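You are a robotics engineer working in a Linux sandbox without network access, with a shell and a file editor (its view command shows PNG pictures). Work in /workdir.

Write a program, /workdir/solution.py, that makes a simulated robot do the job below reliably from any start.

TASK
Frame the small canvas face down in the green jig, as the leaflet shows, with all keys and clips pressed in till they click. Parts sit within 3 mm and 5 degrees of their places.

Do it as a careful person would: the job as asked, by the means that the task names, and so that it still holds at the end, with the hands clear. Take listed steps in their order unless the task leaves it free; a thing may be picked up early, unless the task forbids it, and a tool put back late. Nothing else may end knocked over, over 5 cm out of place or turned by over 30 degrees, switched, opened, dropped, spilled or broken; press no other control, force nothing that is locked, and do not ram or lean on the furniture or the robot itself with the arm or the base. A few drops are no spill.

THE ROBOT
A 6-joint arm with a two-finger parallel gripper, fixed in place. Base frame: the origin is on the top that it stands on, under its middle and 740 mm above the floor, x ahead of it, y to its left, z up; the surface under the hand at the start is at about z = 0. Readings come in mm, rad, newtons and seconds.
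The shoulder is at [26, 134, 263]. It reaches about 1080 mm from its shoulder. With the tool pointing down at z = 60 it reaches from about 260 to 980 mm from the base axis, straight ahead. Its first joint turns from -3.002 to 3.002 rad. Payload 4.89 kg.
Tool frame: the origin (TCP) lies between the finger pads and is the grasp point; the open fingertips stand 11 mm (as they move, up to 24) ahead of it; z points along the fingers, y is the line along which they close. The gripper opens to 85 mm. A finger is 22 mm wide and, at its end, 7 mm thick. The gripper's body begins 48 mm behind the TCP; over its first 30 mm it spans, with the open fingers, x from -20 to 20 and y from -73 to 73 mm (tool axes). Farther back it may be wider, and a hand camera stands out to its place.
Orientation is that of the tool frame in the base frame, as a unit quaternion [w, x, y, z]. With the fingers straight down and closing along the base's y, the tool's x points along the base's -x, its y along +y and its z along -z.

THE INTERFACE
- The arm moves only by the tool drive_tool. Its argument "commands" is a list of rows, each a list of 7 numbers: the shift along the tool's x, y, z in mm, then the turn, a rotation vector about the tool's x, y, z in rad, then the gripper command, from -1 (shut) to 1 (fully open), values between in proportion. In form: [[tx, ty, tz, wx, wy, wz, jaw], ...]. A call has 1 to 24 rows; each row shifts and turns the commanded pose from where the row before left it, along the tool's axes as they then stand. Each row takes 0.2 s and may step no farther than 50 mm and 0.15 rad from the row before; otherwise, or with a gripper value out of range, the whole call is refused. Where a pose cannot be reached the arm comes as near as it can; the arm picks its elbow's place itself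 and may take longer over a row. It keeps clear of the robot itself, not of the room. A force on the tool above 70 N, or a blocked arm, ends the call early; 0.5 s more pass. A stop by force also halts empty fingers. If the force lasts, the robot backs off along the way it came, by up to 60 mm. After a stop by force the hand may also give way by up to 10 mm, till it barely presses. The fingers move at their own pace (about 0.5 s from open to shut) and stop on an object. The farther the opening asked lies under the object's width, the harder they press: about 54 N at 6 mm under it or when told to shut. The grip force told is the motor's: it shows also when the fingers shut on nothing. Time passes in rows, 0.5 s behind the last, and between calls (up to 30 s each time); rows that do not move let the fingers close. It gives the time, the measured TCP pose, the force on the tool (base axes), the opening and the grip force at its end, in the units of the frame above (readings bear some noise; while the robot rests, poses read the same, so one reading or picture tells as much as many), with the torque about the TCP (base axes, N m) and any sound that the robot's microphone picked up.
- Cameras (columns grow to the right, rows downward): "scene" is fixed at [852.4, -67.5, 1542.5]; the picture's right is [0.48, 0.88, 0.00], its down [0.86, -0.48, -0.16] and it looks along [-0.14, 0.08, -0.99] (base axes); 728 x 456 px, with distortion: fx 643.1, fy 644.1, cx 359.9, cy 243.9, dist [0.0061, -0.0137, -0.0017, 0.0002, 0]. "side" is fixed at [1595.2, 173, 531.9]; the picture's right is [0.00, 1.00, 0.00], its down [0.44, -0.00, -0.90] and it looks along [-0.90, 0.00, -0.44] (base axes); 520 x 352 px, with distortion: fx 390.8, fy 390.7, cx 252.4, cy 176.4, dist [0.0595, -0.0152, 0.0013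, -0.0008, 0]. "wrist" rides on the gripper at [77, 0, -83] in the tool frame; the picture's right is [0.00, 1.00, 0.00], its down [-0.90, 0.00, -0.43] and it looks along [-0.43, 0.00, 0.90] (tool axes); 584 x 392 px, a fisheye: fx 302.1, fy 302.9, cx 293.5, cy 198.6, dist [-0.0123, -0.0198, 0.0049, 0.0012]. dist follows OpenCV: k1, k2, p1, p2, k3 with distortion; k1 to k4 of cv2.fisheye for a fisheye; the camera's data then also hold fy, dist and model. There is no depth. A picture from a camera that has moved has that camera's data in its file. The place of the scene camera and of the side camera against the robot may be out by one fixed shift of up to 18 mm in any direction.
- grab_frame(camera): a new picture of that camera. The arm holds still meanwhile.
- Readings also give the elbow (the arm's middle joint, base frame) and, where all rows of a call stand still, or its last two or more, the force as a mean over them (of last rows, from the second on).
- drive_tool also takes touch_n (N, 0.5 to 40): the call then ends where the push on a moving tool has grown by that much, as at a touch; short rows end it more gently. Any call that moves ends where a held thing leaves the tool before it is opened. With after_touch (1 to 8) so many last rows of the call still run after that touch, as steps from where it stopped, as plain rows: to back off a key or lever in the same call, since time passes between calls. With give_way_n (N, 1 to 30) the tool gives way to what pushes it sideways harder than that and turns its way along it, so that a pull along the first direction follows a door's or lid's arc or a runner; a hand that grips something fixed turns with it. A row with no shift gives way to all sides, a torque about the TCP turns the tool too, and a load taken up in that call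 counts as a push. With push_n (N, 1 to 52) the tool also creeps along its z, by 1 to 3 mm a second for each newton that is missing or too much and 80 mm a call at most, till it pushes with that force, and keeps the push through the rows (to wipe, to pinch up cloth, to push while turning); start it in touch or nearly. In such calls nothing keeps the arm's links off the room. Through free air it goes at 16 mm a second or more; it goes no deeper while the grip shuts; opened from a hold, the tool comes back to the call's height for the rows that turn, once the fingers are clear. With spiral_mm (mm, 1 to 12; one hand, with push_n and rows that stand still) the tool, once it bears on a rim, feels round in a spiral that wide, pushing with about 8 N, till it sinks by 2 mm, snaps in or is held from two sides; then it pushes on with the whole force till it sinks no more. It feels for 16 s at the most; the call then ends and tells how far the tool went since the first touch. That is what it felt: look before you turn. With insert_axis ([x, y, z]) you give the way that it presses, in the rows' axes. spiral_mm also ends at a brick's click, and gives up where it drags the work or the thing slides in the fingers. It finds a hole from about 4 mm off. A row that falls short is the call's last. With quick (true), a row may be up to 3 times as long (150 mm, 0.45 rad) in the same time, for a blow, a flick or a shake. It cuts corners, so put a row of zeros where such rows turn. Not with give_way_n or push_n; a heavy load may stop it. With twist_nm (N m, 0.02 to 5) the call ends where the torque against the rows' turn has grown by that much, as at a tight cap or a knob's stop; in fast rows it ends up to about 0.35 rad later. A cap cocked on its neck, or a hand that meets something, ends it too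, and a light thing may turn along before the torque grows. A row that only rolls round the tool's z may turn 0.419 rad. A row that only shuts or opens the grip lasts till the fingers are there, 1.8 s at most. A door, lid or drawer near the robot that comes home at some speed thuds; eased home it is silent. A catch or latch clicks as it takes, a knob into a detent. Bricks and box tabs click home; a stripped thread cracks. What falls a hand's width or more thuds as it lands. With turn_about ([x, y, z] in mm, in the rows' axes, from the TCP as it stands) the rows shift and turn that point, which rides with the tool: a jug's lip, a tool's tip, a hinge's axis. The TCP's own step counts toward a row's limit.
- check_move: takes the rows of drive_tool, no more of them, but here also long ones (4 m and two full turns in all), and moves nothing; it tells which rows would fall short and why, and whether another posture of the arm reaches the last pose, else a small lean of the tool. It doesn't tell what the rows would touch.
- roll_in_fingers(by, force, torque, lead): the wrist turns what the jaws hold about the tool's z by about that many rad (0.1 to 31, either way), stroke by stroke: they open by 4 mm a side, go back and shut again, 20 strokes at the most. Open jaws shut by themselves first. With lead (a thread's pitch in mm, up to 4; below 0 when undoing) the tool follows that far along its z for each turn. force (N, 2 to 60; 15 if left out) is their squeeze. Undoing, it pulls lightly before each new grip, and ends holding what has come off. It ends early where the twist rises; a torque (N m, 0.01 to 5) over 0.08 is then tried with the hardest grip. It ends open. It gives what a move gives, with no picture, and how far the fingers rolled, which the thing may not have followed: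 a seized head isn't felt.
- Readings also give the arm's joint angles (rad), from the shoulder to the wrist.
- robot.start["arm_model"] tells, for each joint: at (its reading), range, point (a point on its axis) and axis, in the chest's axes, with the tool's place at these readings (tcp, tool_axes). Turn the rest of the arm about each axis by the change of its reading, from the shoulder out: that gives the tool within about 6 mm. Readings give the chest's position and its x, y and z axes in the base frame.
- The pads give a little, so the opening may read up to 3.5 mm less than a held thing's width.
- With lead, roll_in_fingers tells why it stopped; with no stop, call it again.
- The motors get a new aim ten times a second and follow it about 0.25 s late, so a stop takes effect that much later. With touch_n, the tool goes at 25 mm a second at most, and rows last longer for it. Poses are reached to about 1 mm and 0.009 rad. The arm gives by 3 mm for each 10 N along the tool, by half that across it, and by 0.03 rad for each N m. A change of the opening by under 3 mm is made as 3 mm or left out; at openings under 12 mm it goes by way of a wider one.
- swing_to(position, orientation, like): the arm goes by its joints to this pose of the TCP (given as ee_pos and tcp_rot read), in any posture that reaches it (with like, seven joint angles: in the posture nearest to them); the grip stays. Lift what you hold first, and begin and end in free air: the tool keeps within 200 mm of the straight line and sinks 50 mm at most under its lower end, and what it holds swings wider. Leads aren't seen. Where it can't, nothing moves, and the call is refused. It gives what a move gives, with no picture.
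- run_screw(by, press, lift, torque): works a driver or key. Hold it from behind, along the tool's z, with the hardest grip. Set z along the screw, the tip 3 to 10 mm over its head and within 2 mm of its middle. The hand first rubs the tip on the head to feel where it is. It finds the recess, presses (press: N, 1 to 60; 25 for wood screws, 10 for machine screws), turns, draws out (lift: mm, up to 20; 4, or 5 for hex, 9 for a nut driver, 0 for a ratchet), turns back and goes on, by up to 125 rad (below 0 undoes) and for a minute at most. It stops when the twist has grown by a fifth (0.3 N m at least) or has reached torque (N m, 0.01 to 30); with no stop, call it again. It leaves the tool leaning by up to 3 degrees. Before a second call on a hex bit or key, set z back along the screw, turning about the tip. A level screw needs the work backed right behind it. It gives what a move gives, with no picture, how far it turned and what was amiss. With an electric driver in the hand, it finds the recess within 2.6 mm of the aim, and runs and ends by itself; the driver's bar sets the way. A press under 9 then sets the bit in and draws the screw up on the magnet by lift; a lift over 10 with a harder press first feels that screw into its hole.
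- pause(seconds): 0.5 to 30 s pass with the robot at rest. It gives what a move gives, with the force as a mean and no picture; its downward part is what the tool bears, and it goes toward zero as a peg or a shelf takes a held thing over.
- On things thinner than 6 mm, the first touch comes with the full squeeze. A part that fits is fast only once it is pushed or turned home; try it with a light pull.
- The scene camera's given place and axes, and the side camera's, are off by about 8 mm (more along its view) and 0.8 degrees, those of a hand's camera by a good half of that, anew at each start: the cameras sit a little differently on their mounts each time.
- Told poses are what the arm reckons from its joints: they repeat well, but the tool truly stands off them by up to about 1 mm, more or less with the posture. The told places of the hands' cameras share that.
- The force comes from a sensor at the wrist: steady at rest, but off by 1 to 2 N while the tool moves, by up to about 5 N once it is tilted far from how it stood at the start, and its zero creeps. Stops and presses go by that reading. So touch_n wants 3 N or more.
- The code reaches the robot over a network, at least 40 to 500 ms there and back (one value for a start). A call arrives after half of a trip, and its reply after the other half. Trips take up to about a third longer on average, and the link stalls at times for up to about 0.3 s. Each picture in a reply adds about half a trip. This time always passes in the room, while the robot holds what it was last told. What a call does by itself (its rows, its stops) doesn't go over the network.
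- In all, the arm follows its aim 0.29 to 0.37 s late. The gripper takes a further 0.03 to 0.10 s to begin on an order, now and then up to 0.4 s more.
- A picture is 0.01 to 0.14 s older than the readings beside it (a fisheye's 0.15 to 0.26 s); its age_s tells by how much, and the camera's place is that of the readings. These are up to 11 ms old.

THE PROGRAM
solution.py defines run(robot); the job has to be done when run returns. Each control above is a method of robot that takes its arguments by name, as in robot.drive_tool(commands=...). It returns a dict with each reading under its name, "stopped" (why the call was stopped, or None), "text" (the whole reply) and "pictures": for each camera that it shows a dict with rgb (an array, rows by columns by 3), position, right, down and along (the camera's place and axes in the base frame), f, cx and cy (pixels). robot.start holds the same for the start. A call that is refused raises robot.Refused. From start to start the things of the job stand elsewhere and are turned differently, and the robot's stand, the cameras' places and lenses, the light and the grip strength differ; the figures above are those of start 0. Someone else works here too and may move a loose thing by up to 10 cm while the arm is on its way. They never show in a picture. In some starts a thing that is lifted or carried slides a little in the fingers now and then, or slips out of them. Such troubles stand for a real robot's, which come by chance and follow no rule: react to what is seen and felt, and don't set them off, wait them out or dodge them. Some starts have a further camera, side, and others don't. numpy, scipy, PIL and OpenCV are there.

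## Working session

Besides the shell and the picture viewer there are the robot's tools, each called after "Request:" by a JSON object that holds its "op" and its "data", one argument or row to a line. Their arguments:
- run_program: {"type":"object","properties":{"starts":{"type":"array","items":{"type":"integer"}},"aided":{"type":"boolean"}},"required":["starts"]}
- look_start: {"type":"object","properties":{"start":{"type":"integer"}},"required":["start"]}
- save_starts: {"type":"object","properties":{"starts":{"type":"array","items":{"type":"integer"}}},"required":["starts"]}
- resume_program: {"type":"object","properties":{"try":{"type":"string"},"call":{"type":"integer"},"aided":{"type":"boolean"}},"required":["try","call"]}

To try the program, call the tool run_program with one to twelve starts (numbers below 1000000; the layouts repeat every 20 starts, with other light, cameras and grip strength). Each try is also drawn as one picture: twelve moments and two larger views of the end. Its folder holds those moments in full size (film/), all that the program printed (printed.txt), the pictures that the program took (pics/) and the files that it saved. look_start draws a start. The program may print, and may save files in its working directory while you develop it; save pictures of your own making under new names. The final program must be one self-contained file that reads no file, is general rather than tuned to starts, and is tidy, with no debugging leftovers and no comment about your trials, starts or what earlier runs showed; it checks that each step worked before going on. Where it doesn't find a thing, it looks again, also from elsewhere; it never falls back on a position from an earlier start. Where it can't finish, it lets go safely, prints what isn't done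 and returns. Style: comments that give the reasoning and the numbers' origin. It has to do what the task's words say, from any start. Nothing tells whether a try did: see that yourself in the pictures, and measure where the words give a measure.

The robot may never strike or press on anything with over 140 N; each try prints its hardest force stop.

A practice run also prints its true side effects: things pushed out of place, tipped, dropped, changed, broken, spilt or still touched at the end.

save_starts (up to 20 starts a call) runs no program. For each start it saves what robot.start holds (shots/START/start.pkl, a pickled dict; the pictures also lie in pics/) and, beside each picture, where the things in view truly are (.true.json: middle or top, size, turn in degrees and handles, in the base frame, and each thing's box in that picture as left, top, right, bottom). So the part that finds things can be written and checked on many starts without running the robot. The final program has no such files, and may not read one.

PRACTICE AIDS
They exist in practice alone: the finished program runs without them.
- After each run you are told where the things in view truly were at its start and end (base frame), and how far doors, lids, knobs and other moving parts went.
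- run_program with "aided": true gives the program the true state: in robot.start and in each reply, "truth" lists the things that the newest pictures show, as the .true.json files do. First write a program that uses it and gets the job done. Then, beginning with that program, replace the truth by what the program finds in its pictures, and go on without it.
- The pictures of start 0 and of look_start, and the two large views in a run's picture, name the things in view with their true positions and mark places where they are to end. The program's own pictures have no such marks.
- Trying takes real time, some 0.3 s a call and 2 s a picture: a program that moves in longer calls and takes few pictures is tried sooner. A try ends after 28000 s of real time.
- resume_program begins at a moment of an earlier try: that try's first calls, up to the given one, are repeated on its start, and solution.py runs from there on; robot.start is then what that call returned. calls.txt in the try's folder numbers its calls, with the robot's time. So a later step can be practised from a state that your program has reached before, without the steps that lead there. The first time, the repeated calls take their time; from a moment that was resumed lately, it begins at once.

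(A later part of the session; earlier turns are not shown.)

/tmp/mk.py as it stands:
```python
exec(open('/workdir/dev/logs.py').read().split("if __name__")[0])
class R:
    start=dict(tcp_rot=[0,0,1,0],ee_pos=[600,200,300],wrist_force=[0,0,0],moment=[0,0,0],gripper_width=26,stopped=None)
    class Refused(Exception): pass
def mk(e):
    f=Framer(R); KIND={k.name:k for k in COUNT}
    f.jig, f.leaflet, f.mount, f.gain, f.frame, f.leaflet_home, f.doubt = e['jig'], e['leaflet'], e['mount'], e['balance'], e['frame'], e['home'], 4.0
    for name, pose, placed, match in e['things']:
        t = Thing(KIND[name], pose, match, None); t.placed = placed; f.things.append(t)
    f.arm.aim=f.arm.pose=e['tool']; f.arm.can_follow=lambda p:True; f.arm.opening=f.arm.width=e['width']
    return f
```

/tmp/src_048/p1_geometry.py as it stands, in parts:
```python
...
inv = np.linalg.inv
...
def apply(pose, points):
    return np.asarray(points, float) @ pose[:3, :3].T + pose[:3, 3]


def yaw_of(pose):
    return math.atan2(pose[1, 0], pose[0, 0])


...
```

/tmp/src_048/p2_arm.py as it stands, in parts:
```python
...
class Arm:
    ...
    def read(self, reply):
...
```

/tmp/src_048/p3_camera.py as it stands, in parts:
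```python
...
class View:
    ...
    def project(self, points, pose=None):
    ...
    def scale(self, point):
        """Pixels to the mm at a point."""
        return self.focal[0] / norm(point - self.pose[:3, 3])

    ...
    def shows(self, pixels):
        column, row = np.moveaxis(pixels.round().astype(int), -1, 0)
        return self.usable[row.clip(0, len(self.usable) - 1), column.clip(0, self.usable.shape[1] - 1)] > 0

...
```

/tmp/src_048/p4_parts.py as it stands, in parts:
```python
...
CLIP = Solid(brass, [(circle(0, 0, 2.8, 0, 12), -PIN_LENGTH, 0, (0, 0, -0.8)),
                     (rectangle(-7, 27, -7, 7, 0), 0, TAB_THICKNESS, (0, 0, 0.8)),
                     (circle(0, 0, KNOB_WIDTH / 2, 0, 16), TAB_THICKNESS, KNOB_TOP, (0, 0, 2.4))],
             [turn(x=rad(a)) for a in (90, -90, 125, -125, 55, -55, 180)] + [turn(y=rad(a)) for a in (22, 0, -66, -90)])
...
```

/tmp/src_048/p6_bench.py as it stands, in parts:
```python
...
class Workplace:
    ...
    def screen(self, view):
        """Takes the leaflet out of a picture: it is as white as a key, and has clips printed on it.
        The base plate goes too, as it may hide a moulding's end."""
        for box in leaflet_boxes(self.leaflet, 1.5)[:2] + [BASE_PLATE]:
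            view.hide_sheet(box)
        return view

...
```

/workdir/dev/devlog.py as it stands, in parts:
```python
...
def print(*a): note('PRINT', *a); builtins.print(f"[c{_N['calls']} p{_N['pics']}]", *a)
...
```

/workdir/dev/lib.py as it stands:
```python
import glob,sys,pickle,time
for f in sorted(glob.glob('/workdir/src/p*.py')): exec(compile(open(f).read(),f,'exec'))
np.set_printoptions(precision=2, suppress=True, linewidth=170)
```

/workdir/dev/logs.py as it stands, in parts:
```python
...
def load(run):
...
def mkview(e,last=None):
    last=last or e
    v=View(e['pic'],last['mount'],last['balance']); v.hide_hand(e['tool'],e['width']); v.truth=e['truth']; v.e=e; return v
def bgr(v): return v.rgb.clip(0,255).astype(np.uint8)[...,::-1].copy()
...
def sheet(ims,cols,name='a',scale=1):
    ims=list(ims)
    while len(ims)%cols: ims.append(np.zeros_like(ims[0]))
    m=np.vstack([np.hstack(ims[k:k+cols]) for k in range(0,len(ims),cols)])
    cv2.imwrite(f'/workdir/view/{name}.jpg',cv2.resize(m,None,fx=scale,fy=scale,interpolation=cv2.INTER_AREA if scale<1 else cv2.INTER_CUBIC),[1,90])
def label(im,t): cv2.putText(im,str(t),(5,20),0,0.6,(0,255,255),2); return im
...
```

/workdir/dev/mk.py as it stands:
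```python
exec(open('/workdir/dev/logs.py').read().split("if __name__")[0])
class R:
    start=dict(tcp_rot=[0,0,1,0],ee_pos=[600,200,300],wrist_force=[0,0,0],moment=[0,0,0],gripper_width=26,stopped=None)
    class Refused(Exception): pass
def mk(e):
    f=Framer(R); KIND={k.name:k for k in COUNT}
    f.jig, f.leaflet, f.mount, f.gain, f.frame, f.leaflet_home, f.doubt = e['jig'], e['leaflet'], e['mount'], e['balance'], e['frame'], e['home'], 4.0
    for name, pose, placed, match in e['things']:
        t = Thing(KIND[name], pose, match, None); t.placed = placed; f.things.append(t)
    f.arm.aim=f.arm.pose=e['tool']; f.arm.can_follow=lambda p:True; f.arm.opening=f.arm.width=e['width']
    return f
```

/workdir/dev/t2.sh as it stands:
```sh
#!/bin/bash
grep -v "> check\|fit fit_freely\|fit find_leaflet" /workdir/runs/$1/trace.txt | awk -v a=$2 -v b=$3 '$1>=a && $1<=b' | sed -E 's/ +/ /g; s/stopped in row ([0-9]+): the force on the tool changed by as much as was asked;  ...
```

```bash
cd /workdir && cat > /tmp/c1.py <<'E'
exec(open('/workdir/dev/mk.py').read())
L=load('048_start63')
ims=[]
c=np.array([440,504,11.])
for i in range(84,len(L)):
    e=L[i]; v=mkview(e); f=mk(e); f.screen(v)
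    px=v.project(c)
    th=[(apply(p,CLIP.middle).round(),round(float(m),2)) for n,p,pl,m in e['things'] if n=='clip' and not pl]
    vis=v.shows(px[None])[0]
    print(i,e['by'][:28],vis,round(v.scale(c),2),' '.join(f"{tuple(int(x) for x in p[:2])}{m}" for p,m in th)[:170])
    if vis and len(ims)<18:
        px=px.astype(int); im=bgr(v)
        im=cv2.copyMakeBorder(im,60,60,60,60,0)[px[1]:px[1]+120,px[0]:px[0]+120]
        ims.append(label(cv2.resize(im,None,fx=2.2,fy=2.2,interpolation=cv2.INTER_CUBIC),i))
sheet(ims,6)
print(apply(inv(L[95]['jig']),c), apply(inv(L[95]['leaflet']),c))
E
OMP_NUM_THREADS=1 python3 /tmp/c1.py
```

```text
84 look<locate_leaflet<shift_le False 0.67 (396, 611)0.7 (-18, 218)0.66 (739, 195)0.78 (360, 45)0.57 (369, 60)0.62 (440, 291)0.53 (467, 516)0.92
85 look<locate_leaflet<slide_le False 0.66 (396, 611)0.7 (-18, 218)0.66 (739, 195)0.78 (360, 45)0.57 (369, 60)0.62 (440, 291)0.53 (467, 516)0.92
86 look<inspect<fetch<fill<next False 1.7 (396, 611)0.7 (-18, 218)0.66 (739, 195)0.78 (360, 45)0.57 (369, 60)0.62 (440, 291)0.53 (467, 516)0.92
87 take<fetch<fill<next_part<pe False 1.93 (739, 195)0.78 (467, 517)0.92
88 look<search_near<recover<per False 0.91 (739, 195)0.78
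89 look<inspect<fetch<fill<next False 1.65 (739, 195)0.78 (446, 516)0.75 (394, 613)0.7 (439, 288)0.64
90 look<survey<search<fetch<fil False 0.8 (739, 195)0.78 (446, 516)0.75 (394, 613)0.7 (439, 288)0.64
91 look<survey<search<fetch<fil False 0.83 (739, 195)0.78 (446, 516)0.75 (394, 613)0.7 (361, 61)0.57
92 look<survey<search<fetch<fil False 0.62 (739, 195)0.78 (446, 516)0.75 (397, 611)0.7 (361, 61)0.57 (443, 292)0.64
93 look<survey<search<fetch<fil False 0.56 (739, 195)0.78 (446, 516)0.75 (397, 611)0.7 (361, 61)0.57 (443, 292)0.64
94 look<inspect<fetch<fill<next False 1.42 (739, 195)0.78 (446, 516)0.75 (397, 611)0.7 (361, 61)0.57 (443, 292)0.64
95 look<size_up<inspect<fetch<f False 2.08 (739, 195)0.78 (446, 516)0.75 (401, 618)0.55 (361, 61)0.57 (443, 292)0.64
96 look<survey<search<fetch<fil False 0.47 (739, 195)0.78 (446, 516)0.75 (401, 618)0.55 (361, 61)0.57 (443, 292)0.64
97 look<survey<search<fetch<fil False 0.38 (739, 195)0.78 (446, 516)0.75 (401, 618)0.55 (443, 292)0.64 (428, 276)0.6
98 look<inspect<fetch<fill<next False 0.6 (739, 195)0.78 (446, 516)0.75 (401, 618)0.55 (443, 292)0.64 (428, 276)0.6 (355, 44)0.68
99 look<survey<search<fetch<fil False 0.56 (739, 195)0.78 (446, 516)0.75 (401, 618)0.55 (443, 292)0.64 (428, 276)0.6 (355, 44)0.68
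100 look<inspect<fetch<fill<next False 1.07 (739, 195)0.78 (446, 516)0.75 (401, 618)0.55 (443, 292)0.64 (428, 276)0.6 (355, 44)0.68 (363, 64)0.61
101 look<survey<search<fetch<fil False 0.6 (739, 195)0.78 (446, 516)0.75 (401, 618)0.55 (443, 292)0.64 (355, 44)0.68 (363, 64)0.61
102 look<inspect<fetch<fill<next False 0.64 (739, 195)0.78 (446, 516)0.75 (401, 618)0.55 (443, 292)0.64 (355, 44)0.68 (363, 64)0.61 (434, 280)0.54
103 look<inspect<fetch<fill<next False 1.41 (739, 195)0.78 (446, 516)0.75 (401, 618)0.55 (443, 292)0.64 (355, 44)0.68 (363, 64)0.61 (434, 280)0.54
104 look<size_up<inspect<fetch<f False 2.0 (739, 195)0.78 (446, 516)0.75 (393, 608)0.55 (443, 292)0.64 (355, 44)0.68 (363, 64)0.61 (434, 280)0.54
105 look<survey<search<fetch<fil False 1.28 (739, 195)0.78 (446, 516)0.75 (393, 608)0.55 (443, 292)0.64 (355, 44)0.68 (363, 64)0.61 (434, 280)0.54
106 look<survey<search<fetch<fil False 0.68 (739, 195)0.78 (446, 516)0.75 (393, 608)0.55 (443, 292)0.64 (355, 44)0.68 (363, 64)0.61 (434, 280)0.54
107 look<survey<search<fetch<fil False 0.83 (739, 195)0.78 (446, 516)0.75 (393, 608)0.55 (443, 292)0.64 (355, 44)0.68 (363, 64)0.61 (434, 280)0.54 (-17, 219)0.57
108 look<inspect<fetch<fill<next False 1.65 (739, 195)0.78 (446, 516)0.75 (393, 608)0.55 (443, 292)0.64 (355, 44)0.68 (363, 64)0.61 (-17, 219)0.57
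109 look<inspect<fetch<fill<next False 0.6 (739, 195)0.78 (446, 516)0.75 (393, 608)0.55 (443, 292)0.64 (355, 44)0.68 (363, 64)0.61 (-17, 219)0.57
110 look<survey<search<fetch<fil False 0.7 (739, 195)0.78 (446, 516)0.75 (393, 608)0.55 (443, 292)0.64 (355, 44)0.68 (-17, 219)0.57
111 look<survey<search<fetch<fil False 0.74 (739, 195)0.78 (446, 516)0.75 (393, 608)0.55 (443, 292)0.64 (355, 44)0.68 (-17, 219)0.57
112 look<inspect<fetch<fill<next False 0.63 (739, 195)0.78 (446, 516)0.75 (393, 608)0.55 (443, 292)0.64 (355, 44)0.68 (-17, 219)0.57 (370, 63)0.65
113 look<survey<search<fetch<fil False 0.97 (739, 195)0.78 (446, 516)0.75 (393, 608)0.55 (443, 292)0.64 (355, 44)0.68 (-17, 219)0.57 (370, 63)0.65
114 look<survey<search<fetch<fil False 0.59 (739, 195)0.78 (446, 516)0.75 (393, 608)0.55 (443, 292)0.64 (355, 44)0.68 (-17, 219)0.57 (370, 63)0.65
115 look<survey<search<fetch<fil False 1.01 (739, 195)0.78 (446, 516)0.75 (393, 608)0.55 (443, 292)0.64 (355, 44)0.68 (-17, 219)0.57 (370, 63)0.65
116 look<inspect<fetch<fill<next False 1.43 (739, 195)0.78 (446, 516)0.75 (393, 608)0.55 (443, 292)0.64 (355, 44)0.68 (-17, 219)0.57 (370, 63)0.65
117 look<size_up<inspect<fetch<f False 2.08 (739, 195)0.78 (446, 516)0.75 (401, 618)0.53 (443, 292)0.64 (355, 44)0.68 (-17, 219)0.57 (370, 63)0.65
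118 look<inspect<fetch<fill<next False 0.63 (739, 195)0.78 (446, 516)0.75 (401, 618)0.53 (443, 292)0.64 (355, 44)0.68 (-17, 219)0.57 (370, 63)0.65
119 look<inspect<fetch<fill<next False 0.52 (739, 195)0.78 (446, 516)0.75 (401, 618)0.53 (443, 292)0.64 (355, 44)0.68 (-17, 219)0.57 (370, 63)0.65
120 look<inspect<fetch<fill<next False 1.08 (739, 195)0.78 (446, 516)0.75 (401, 618)0.53 (443, 292)0.64 (355, 44)0.68 (-17, 219)0.57 (370, 63)0.65
121 look<survey<search<fetch<fil False 0.68 (739, 195)0.78 (446, 516)0.75 (401, 618)0.53 (443, 292)0.64 (355, 44)0.68 (-17, 219)0.57 (370, 63)0.65
122 look<survey<search<fetch<fil False 0.99 (739, 195)0.78 (446, 516)0.75 (401, 618)0.53 (443, 292)0.64 (355, 44)0.68 (-17, 219)0.57 (370, 63)0.65
123 look<inspect<fetch<fill<next False 1.76 (739, 195)0.78 (439, 506)0.88 (401, 618)0.53 (443, 292)0.64 (355, 44)0.68 (-17, 219)0.57 (370, 63)0.65
124 look<search_near<inspect<fet False 0.92 (739, 195)0.78 (401, 618)0.53 (443, 292)0.64 (355, 44)0.68 (-17, 219)0.57 (370, 63)0.65
125 look<inspect<fetch<fill<next False 0.63 (739, 195)0.78 (395, 615)0.66 (443, 292)0.64 (355, 44)0.68 (-17, 219)0.57 (370, 63)0.65
126 look<inspect<fetch<fill<next False 1.41 (739, 195)0.78 (395, 615)0.66 (443, 292)0.64 (355, 44)0.68 (-17, 219)0.57 (370, 63)0.65
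127 look<inspect<fetch<fill<next False 0.6 (739, 195)0.78 (395, 615)0.66 (443, 292)0.64 (355, 44)0.68 (-17, 219)0.57 (370, 63)0.65
128 look<inspect<fetch<fill<next False 0.63 (739, 195)0.78 (395, 615)0.66 (443, 292)0.64 (355, 44)0.68 (-17, 219)0.57 (370, 63)0.65
129 look<inspect<fetch<fill<next False 0.52 (739, 195)0.78 (395, 615)0.66 (443, 292)0.64 (355, 44)0.68 (-17, 219)0.57 (370, 63)0.65
130 look<locate_leaflet<shift_le False 0.64 (739, 195)0.78 (395, 615)0.66 (443, 292)0.64 (355, 44)0.68 (-17, 219)0.57 (370, 63)0.65
131 look<locate_leaflet<slide_le False 0.65 (739, 195)0.78 (395, 615)0.66 (443, 292)0.64 (355, 44)0.68 (-17, 219)0.57 (370, 63)0.65
132 look<withdraw<run<run<<modul False 0.59 (739, 195)0.78 (395, 615)0.66 (443, 292)0.64 (355, 44)0.68 (-17, 219)0.57 (370, 63)0.65Traceback (most recent call last):
  File "/tmp/c1.py", line 15, in <module>
    sheet(ims,6)
    ~~~~~^^^^^^^
  File "<string>", line 23, in sheet
    return _nx.concatenate(arrs, 0, dtype=dtype, casting=casting)
           ~~~~~~~~~~~~~~~^^^^^^^^^^^^^^^^^^^^^^^^^^^^^^^^^^^^^^^
ValueError: need at least one array to concatenate
```

View /workdir/view/a.jpg

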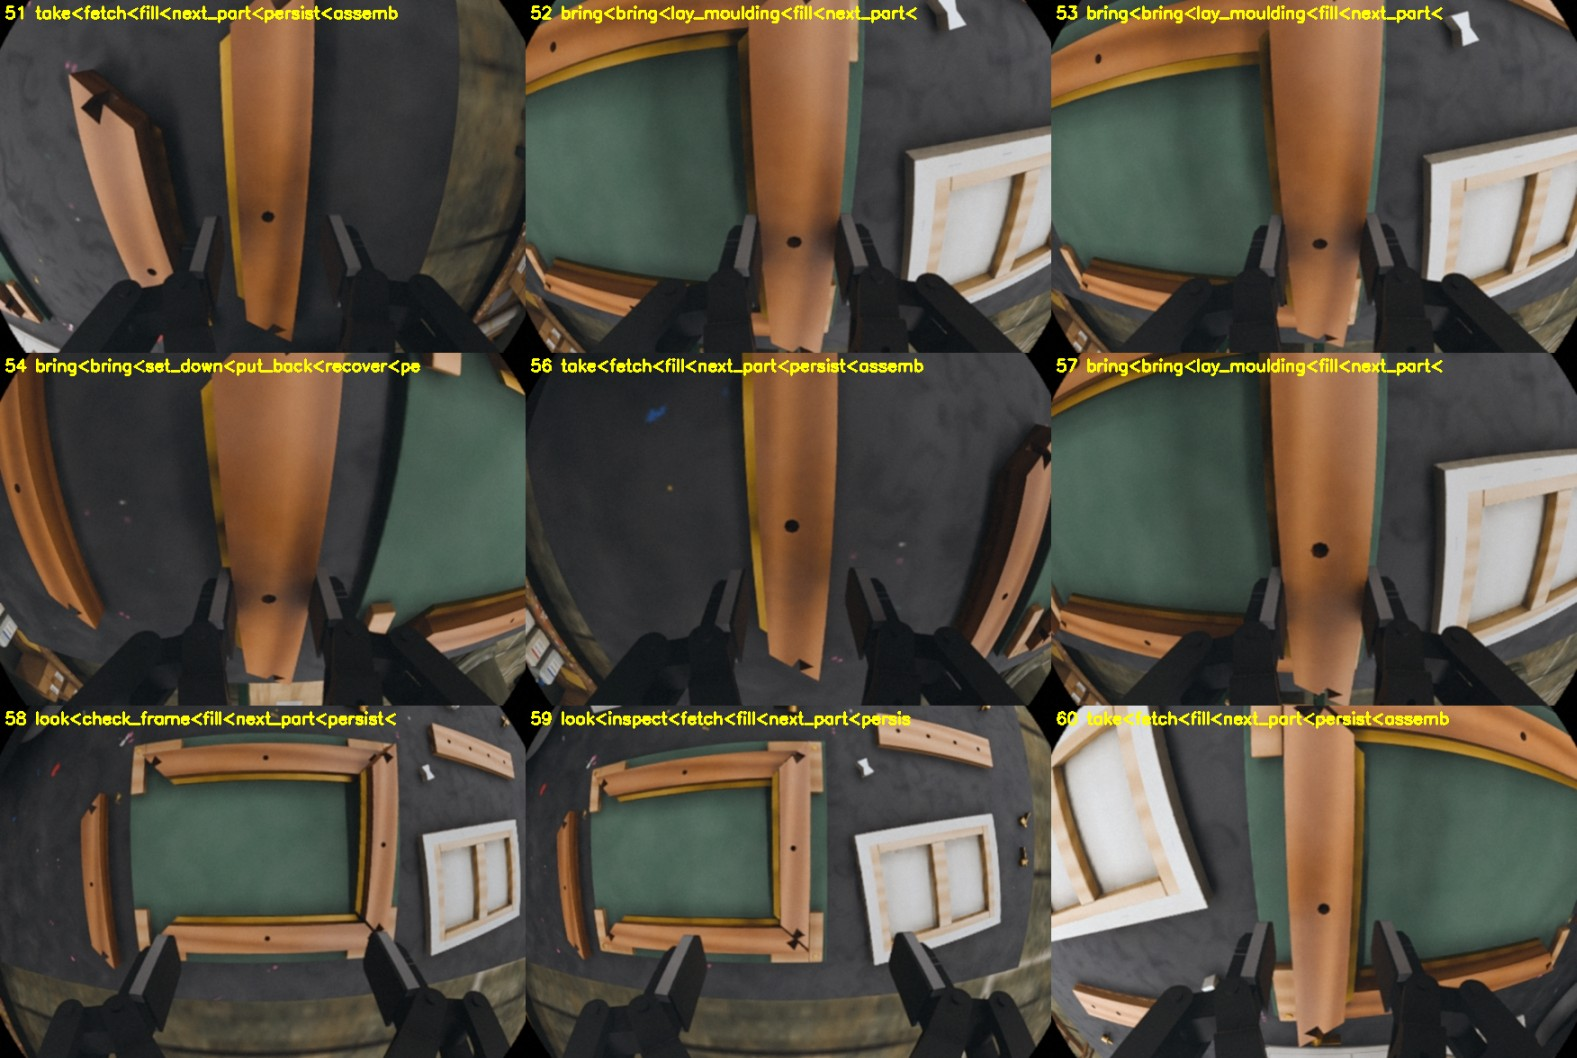

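```bash
cd /workdir && python3 dev/logs.py 048_start63 "[86,87,88,89,106,122,123,124,132]" 3 .9; cat > /tmp/c1.py <<'E'
exec(open('/workdir/dev/mk.py').read())
L=load('048_start63')
for i in (84,86,88,122,132):
    e=L[i]; print(i, apply(inv(e['leaflet']),[440,504,11.]), apply(inv(e['jig']),e['leaflet'][:3,3]), math.degrees(yaw_of(inv(e['jig'])@e['leaflet'])))
E
python3 /tmp/c1.py;  bash dev/t2.sh 048_start63 120 215 130 | grep -v "recover\|fit \|TOUCH"; bash dev/t2.sh 048_start63 830 880 130 | grep -v "recover\|fit \|TOUCH"
```

```text
84 [192.66 110.92  11.  ] [-34.8  247.14   0.  ] -5.421295189509096
86 [207.93 109.75  11.  ] [-50.2  250.52   0.  ] -5.625012236027196
88 [207.93 109.75  11.  ] [-50.2  250.52   0.  ] -5.625012236027196
122 [207.93 109.75  11.  ] [-50.2  250.52   0.  ] -5.625012236027196
132 [220.56 102.48  11.  ] [-47.96 226.51   0.  ] 2.7235057617947946
124 p22 = True [ -0.9 108.2 11.7]/180.0 F [ 0.8 -1.4 -0.1] M [ 0.18 -0.08 -0.05] w 34.0
131 p23 fill <seat long moulding [ 0. -108.]>
135 p24 take <long moulding [-319. 19. 12.] m0.85 f0> <g o46 w0.94>
140 p25 close_on <long moulding [-319. 19. 12.] m0.85 f0> <g o46 w0.94>
146 p25 = [-322.1 18.9 0. ]/-94.2 F [-1.04 0.04 1.43] M [-0.04 -0.11 0.01] w 34.0
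146 p25 lay_moulding [ 0. -108. 12.]/0.0
164 p26 = True [ -0.3 -108.8 12.9]/-0.0 F [-0.1 0. -1. ] M [0.05 0.04 0.06] w 34.0
171 p27 fill <seat short moulding [138. -0.]>
171 p27 set_aside <clip [160. -90. 33.] m0.78 f0>
175 p28 PRINT trying again: a clip was not where it had been
175 p28 fill <seat short moulding [138. -0.]>
179 p29 take <short moulding [-399. -54. 12.] m0.87 f0> <g o46 w1.22>
184 p30 close_on <short moulding [-399. -55. 12.] m0.87 f0> <g o46 w1.22>
192 p30 = [-395.2 -55.1 0. ]/86.6 F [-0.45 -0.01 1.21] M [0.04 0.01 0.03] w 34.0
192 p30 lay_moulding [138. 0. 12.]/90.0
211 p31 = True [137.9 0.4 12.7]/90.0 F [-0.8 -0.4 -0.9] M [ 0.05 -0.12 0.02] w 34.0
842 p81 > snap [659.4 241.8 71. ] [-9.4 -2.9 25.6]
843 p81 = True -1.0 F [-0.3 -0.5 -0.2] M [ 0.08 -0.05 0. ] w 0.0
843 p81 fill <seat clip [-136. -0.]>
856 p84 make_way <clip [195. 329. 7.] m0.92 f0> <seat clip [-136. -0.]>
856 p84 shift_leaflet <clip [195. 329. 7.] m0.92 f0>
860 p85 slide_leaflet 
878 p87 take <clip [196. 329. 7.] m0.92 f0> <g o44 w0.42>
```

View /workdir/view/a.jpg

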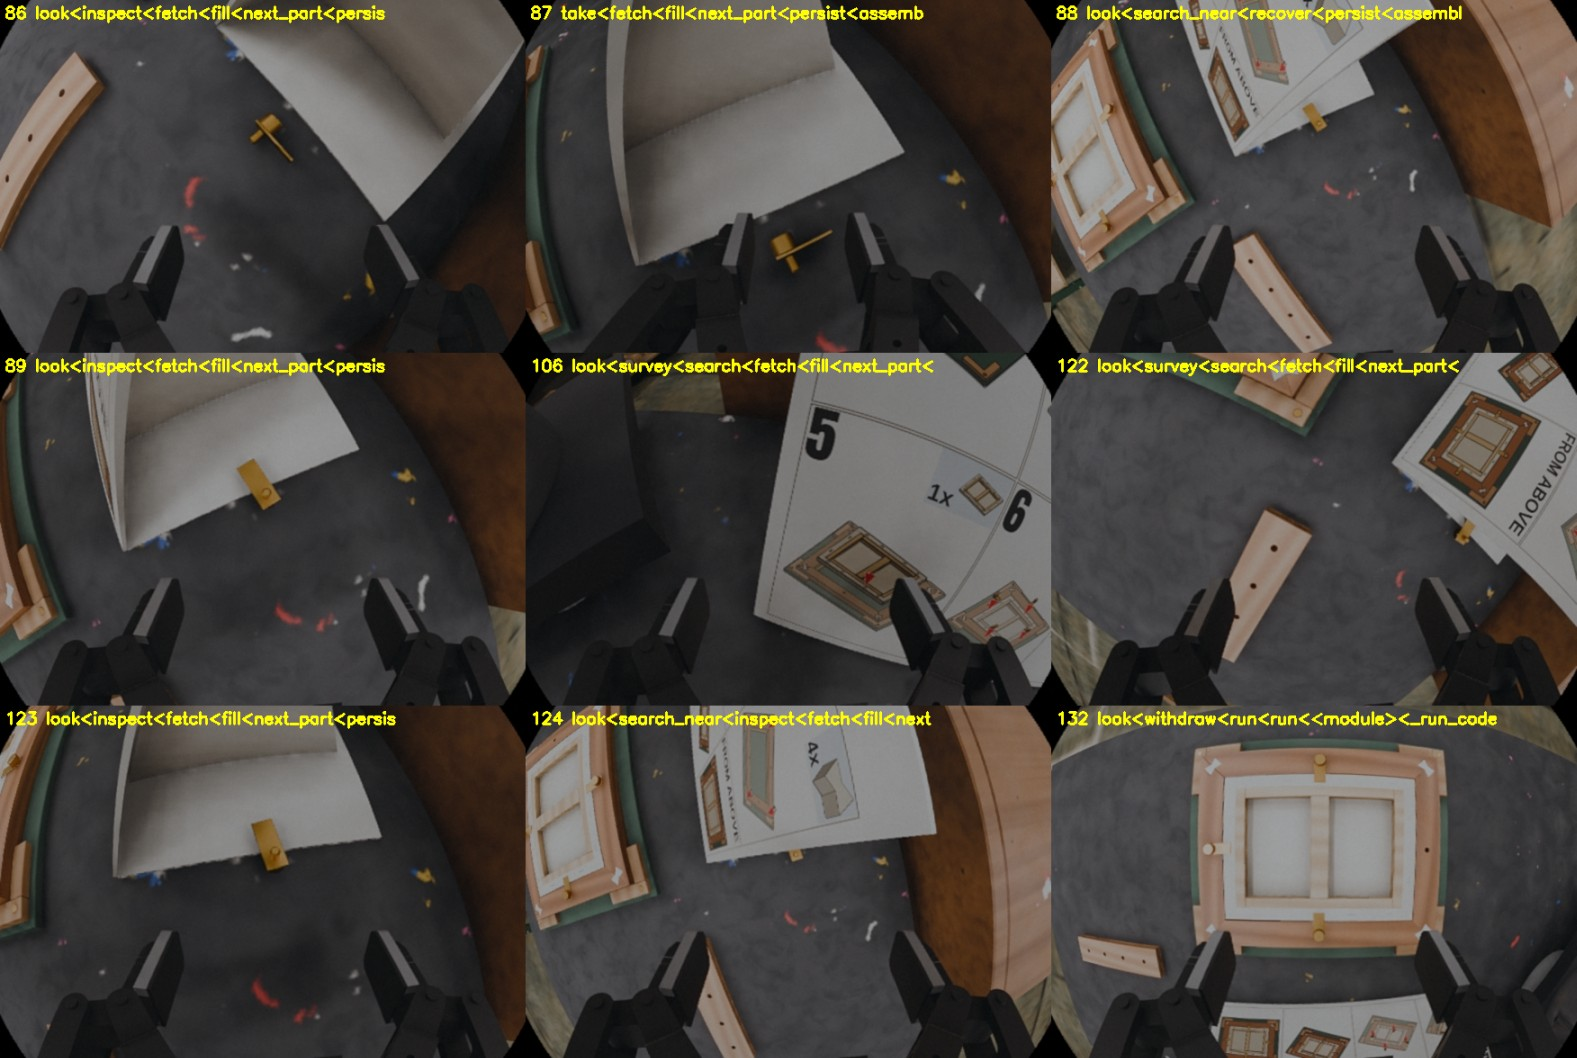

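```bash
cd /workdir; wc -l src/* dev/*; cat dev/build.sh; ls runs | tail -15
```

```text
   122 src/p1_geometry.py
   230 src/p2_arm.py
   178 src/p3_camera.py
   265 src/p4_parts.py
   286 src/p5_finding.py
   360 src/p6_bench.py
   112 src/p7_grasps.py
   433 src/p8_handling.py
   403 src/p9_job.py
    90 dev/base.py
     8 dev/benchshow.py
     2 dev/build.sh
     1 dev/c0.npy
     1 dev/c1.npy
     1 dev/c5.npy
    27 dev/cache.py
    44 dev/calib0.py
    18 dev/cast.pkl
    40 dev/clipbench.py
    55 dev/clipfit0.py
    18 dev/clipset.py
    13 dev/col.py
    14 dev/crops.py
    28 dev/det.py
    69 dev/devlog.py
    71 dev/dims.py
    14 dev/dims2.py
    83 dev/edge.py
    62 dev/edge0.py
    36 dev/ex1.py
    40 dev/ex10.py
     8 dev/ex11.py
    16 dev/ex12.py
    39 dev/ex2.py
    27 dev/ex3.py
    19 dev/ex4.py
    44 dev/ex5.py
    23 dev/ex6.py
    20 dev/ex7.py
    15 dev/ex8.py
    16 dev/ex9.py
    30 dev/exlib.py
     5 dev/fake.py
    22 dev/fake2.py
    29 dev/fit5.py
     1 dev/jigs.pkl
    46 dev/kin0.py
    31 dev/largebench.py
    33 dev/lay.py
   359 dev/layouts.pkl
    14 dev/leafdbg.py
     3 dev/lib.py
    28 dev/logs.py
    11 dev/mk.py
    14 dev/mont.py
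    62 dev/plan.py
    18 dev/resume.py
    14 dev/sim.py
    12 dev/sinks.py
    14 dev/small0.py
     9 dev/t1.py
    17 dev/t2.py
     2 dev/t2.sh
     7 dev/t3.py
     3 dev/tr.sh
    25 dev/undist.py
    15 dev/why.py
  4175 total
#!/bin/bash
cd /workdir; if [ "$1" = final ]; then cat src/p*.py > solution.py; else cat src/p*.py dev/devlog.py $1 > solution.py; fi; python3 -m py_compile solution.py && echo built
045_start50
046_start50
047_start50
048_start58
048_start59
048_start60
048_start61
048_start62
048_start63
048_start64
048_start65
048_start66
048_start67
048_start68
048_start69
```

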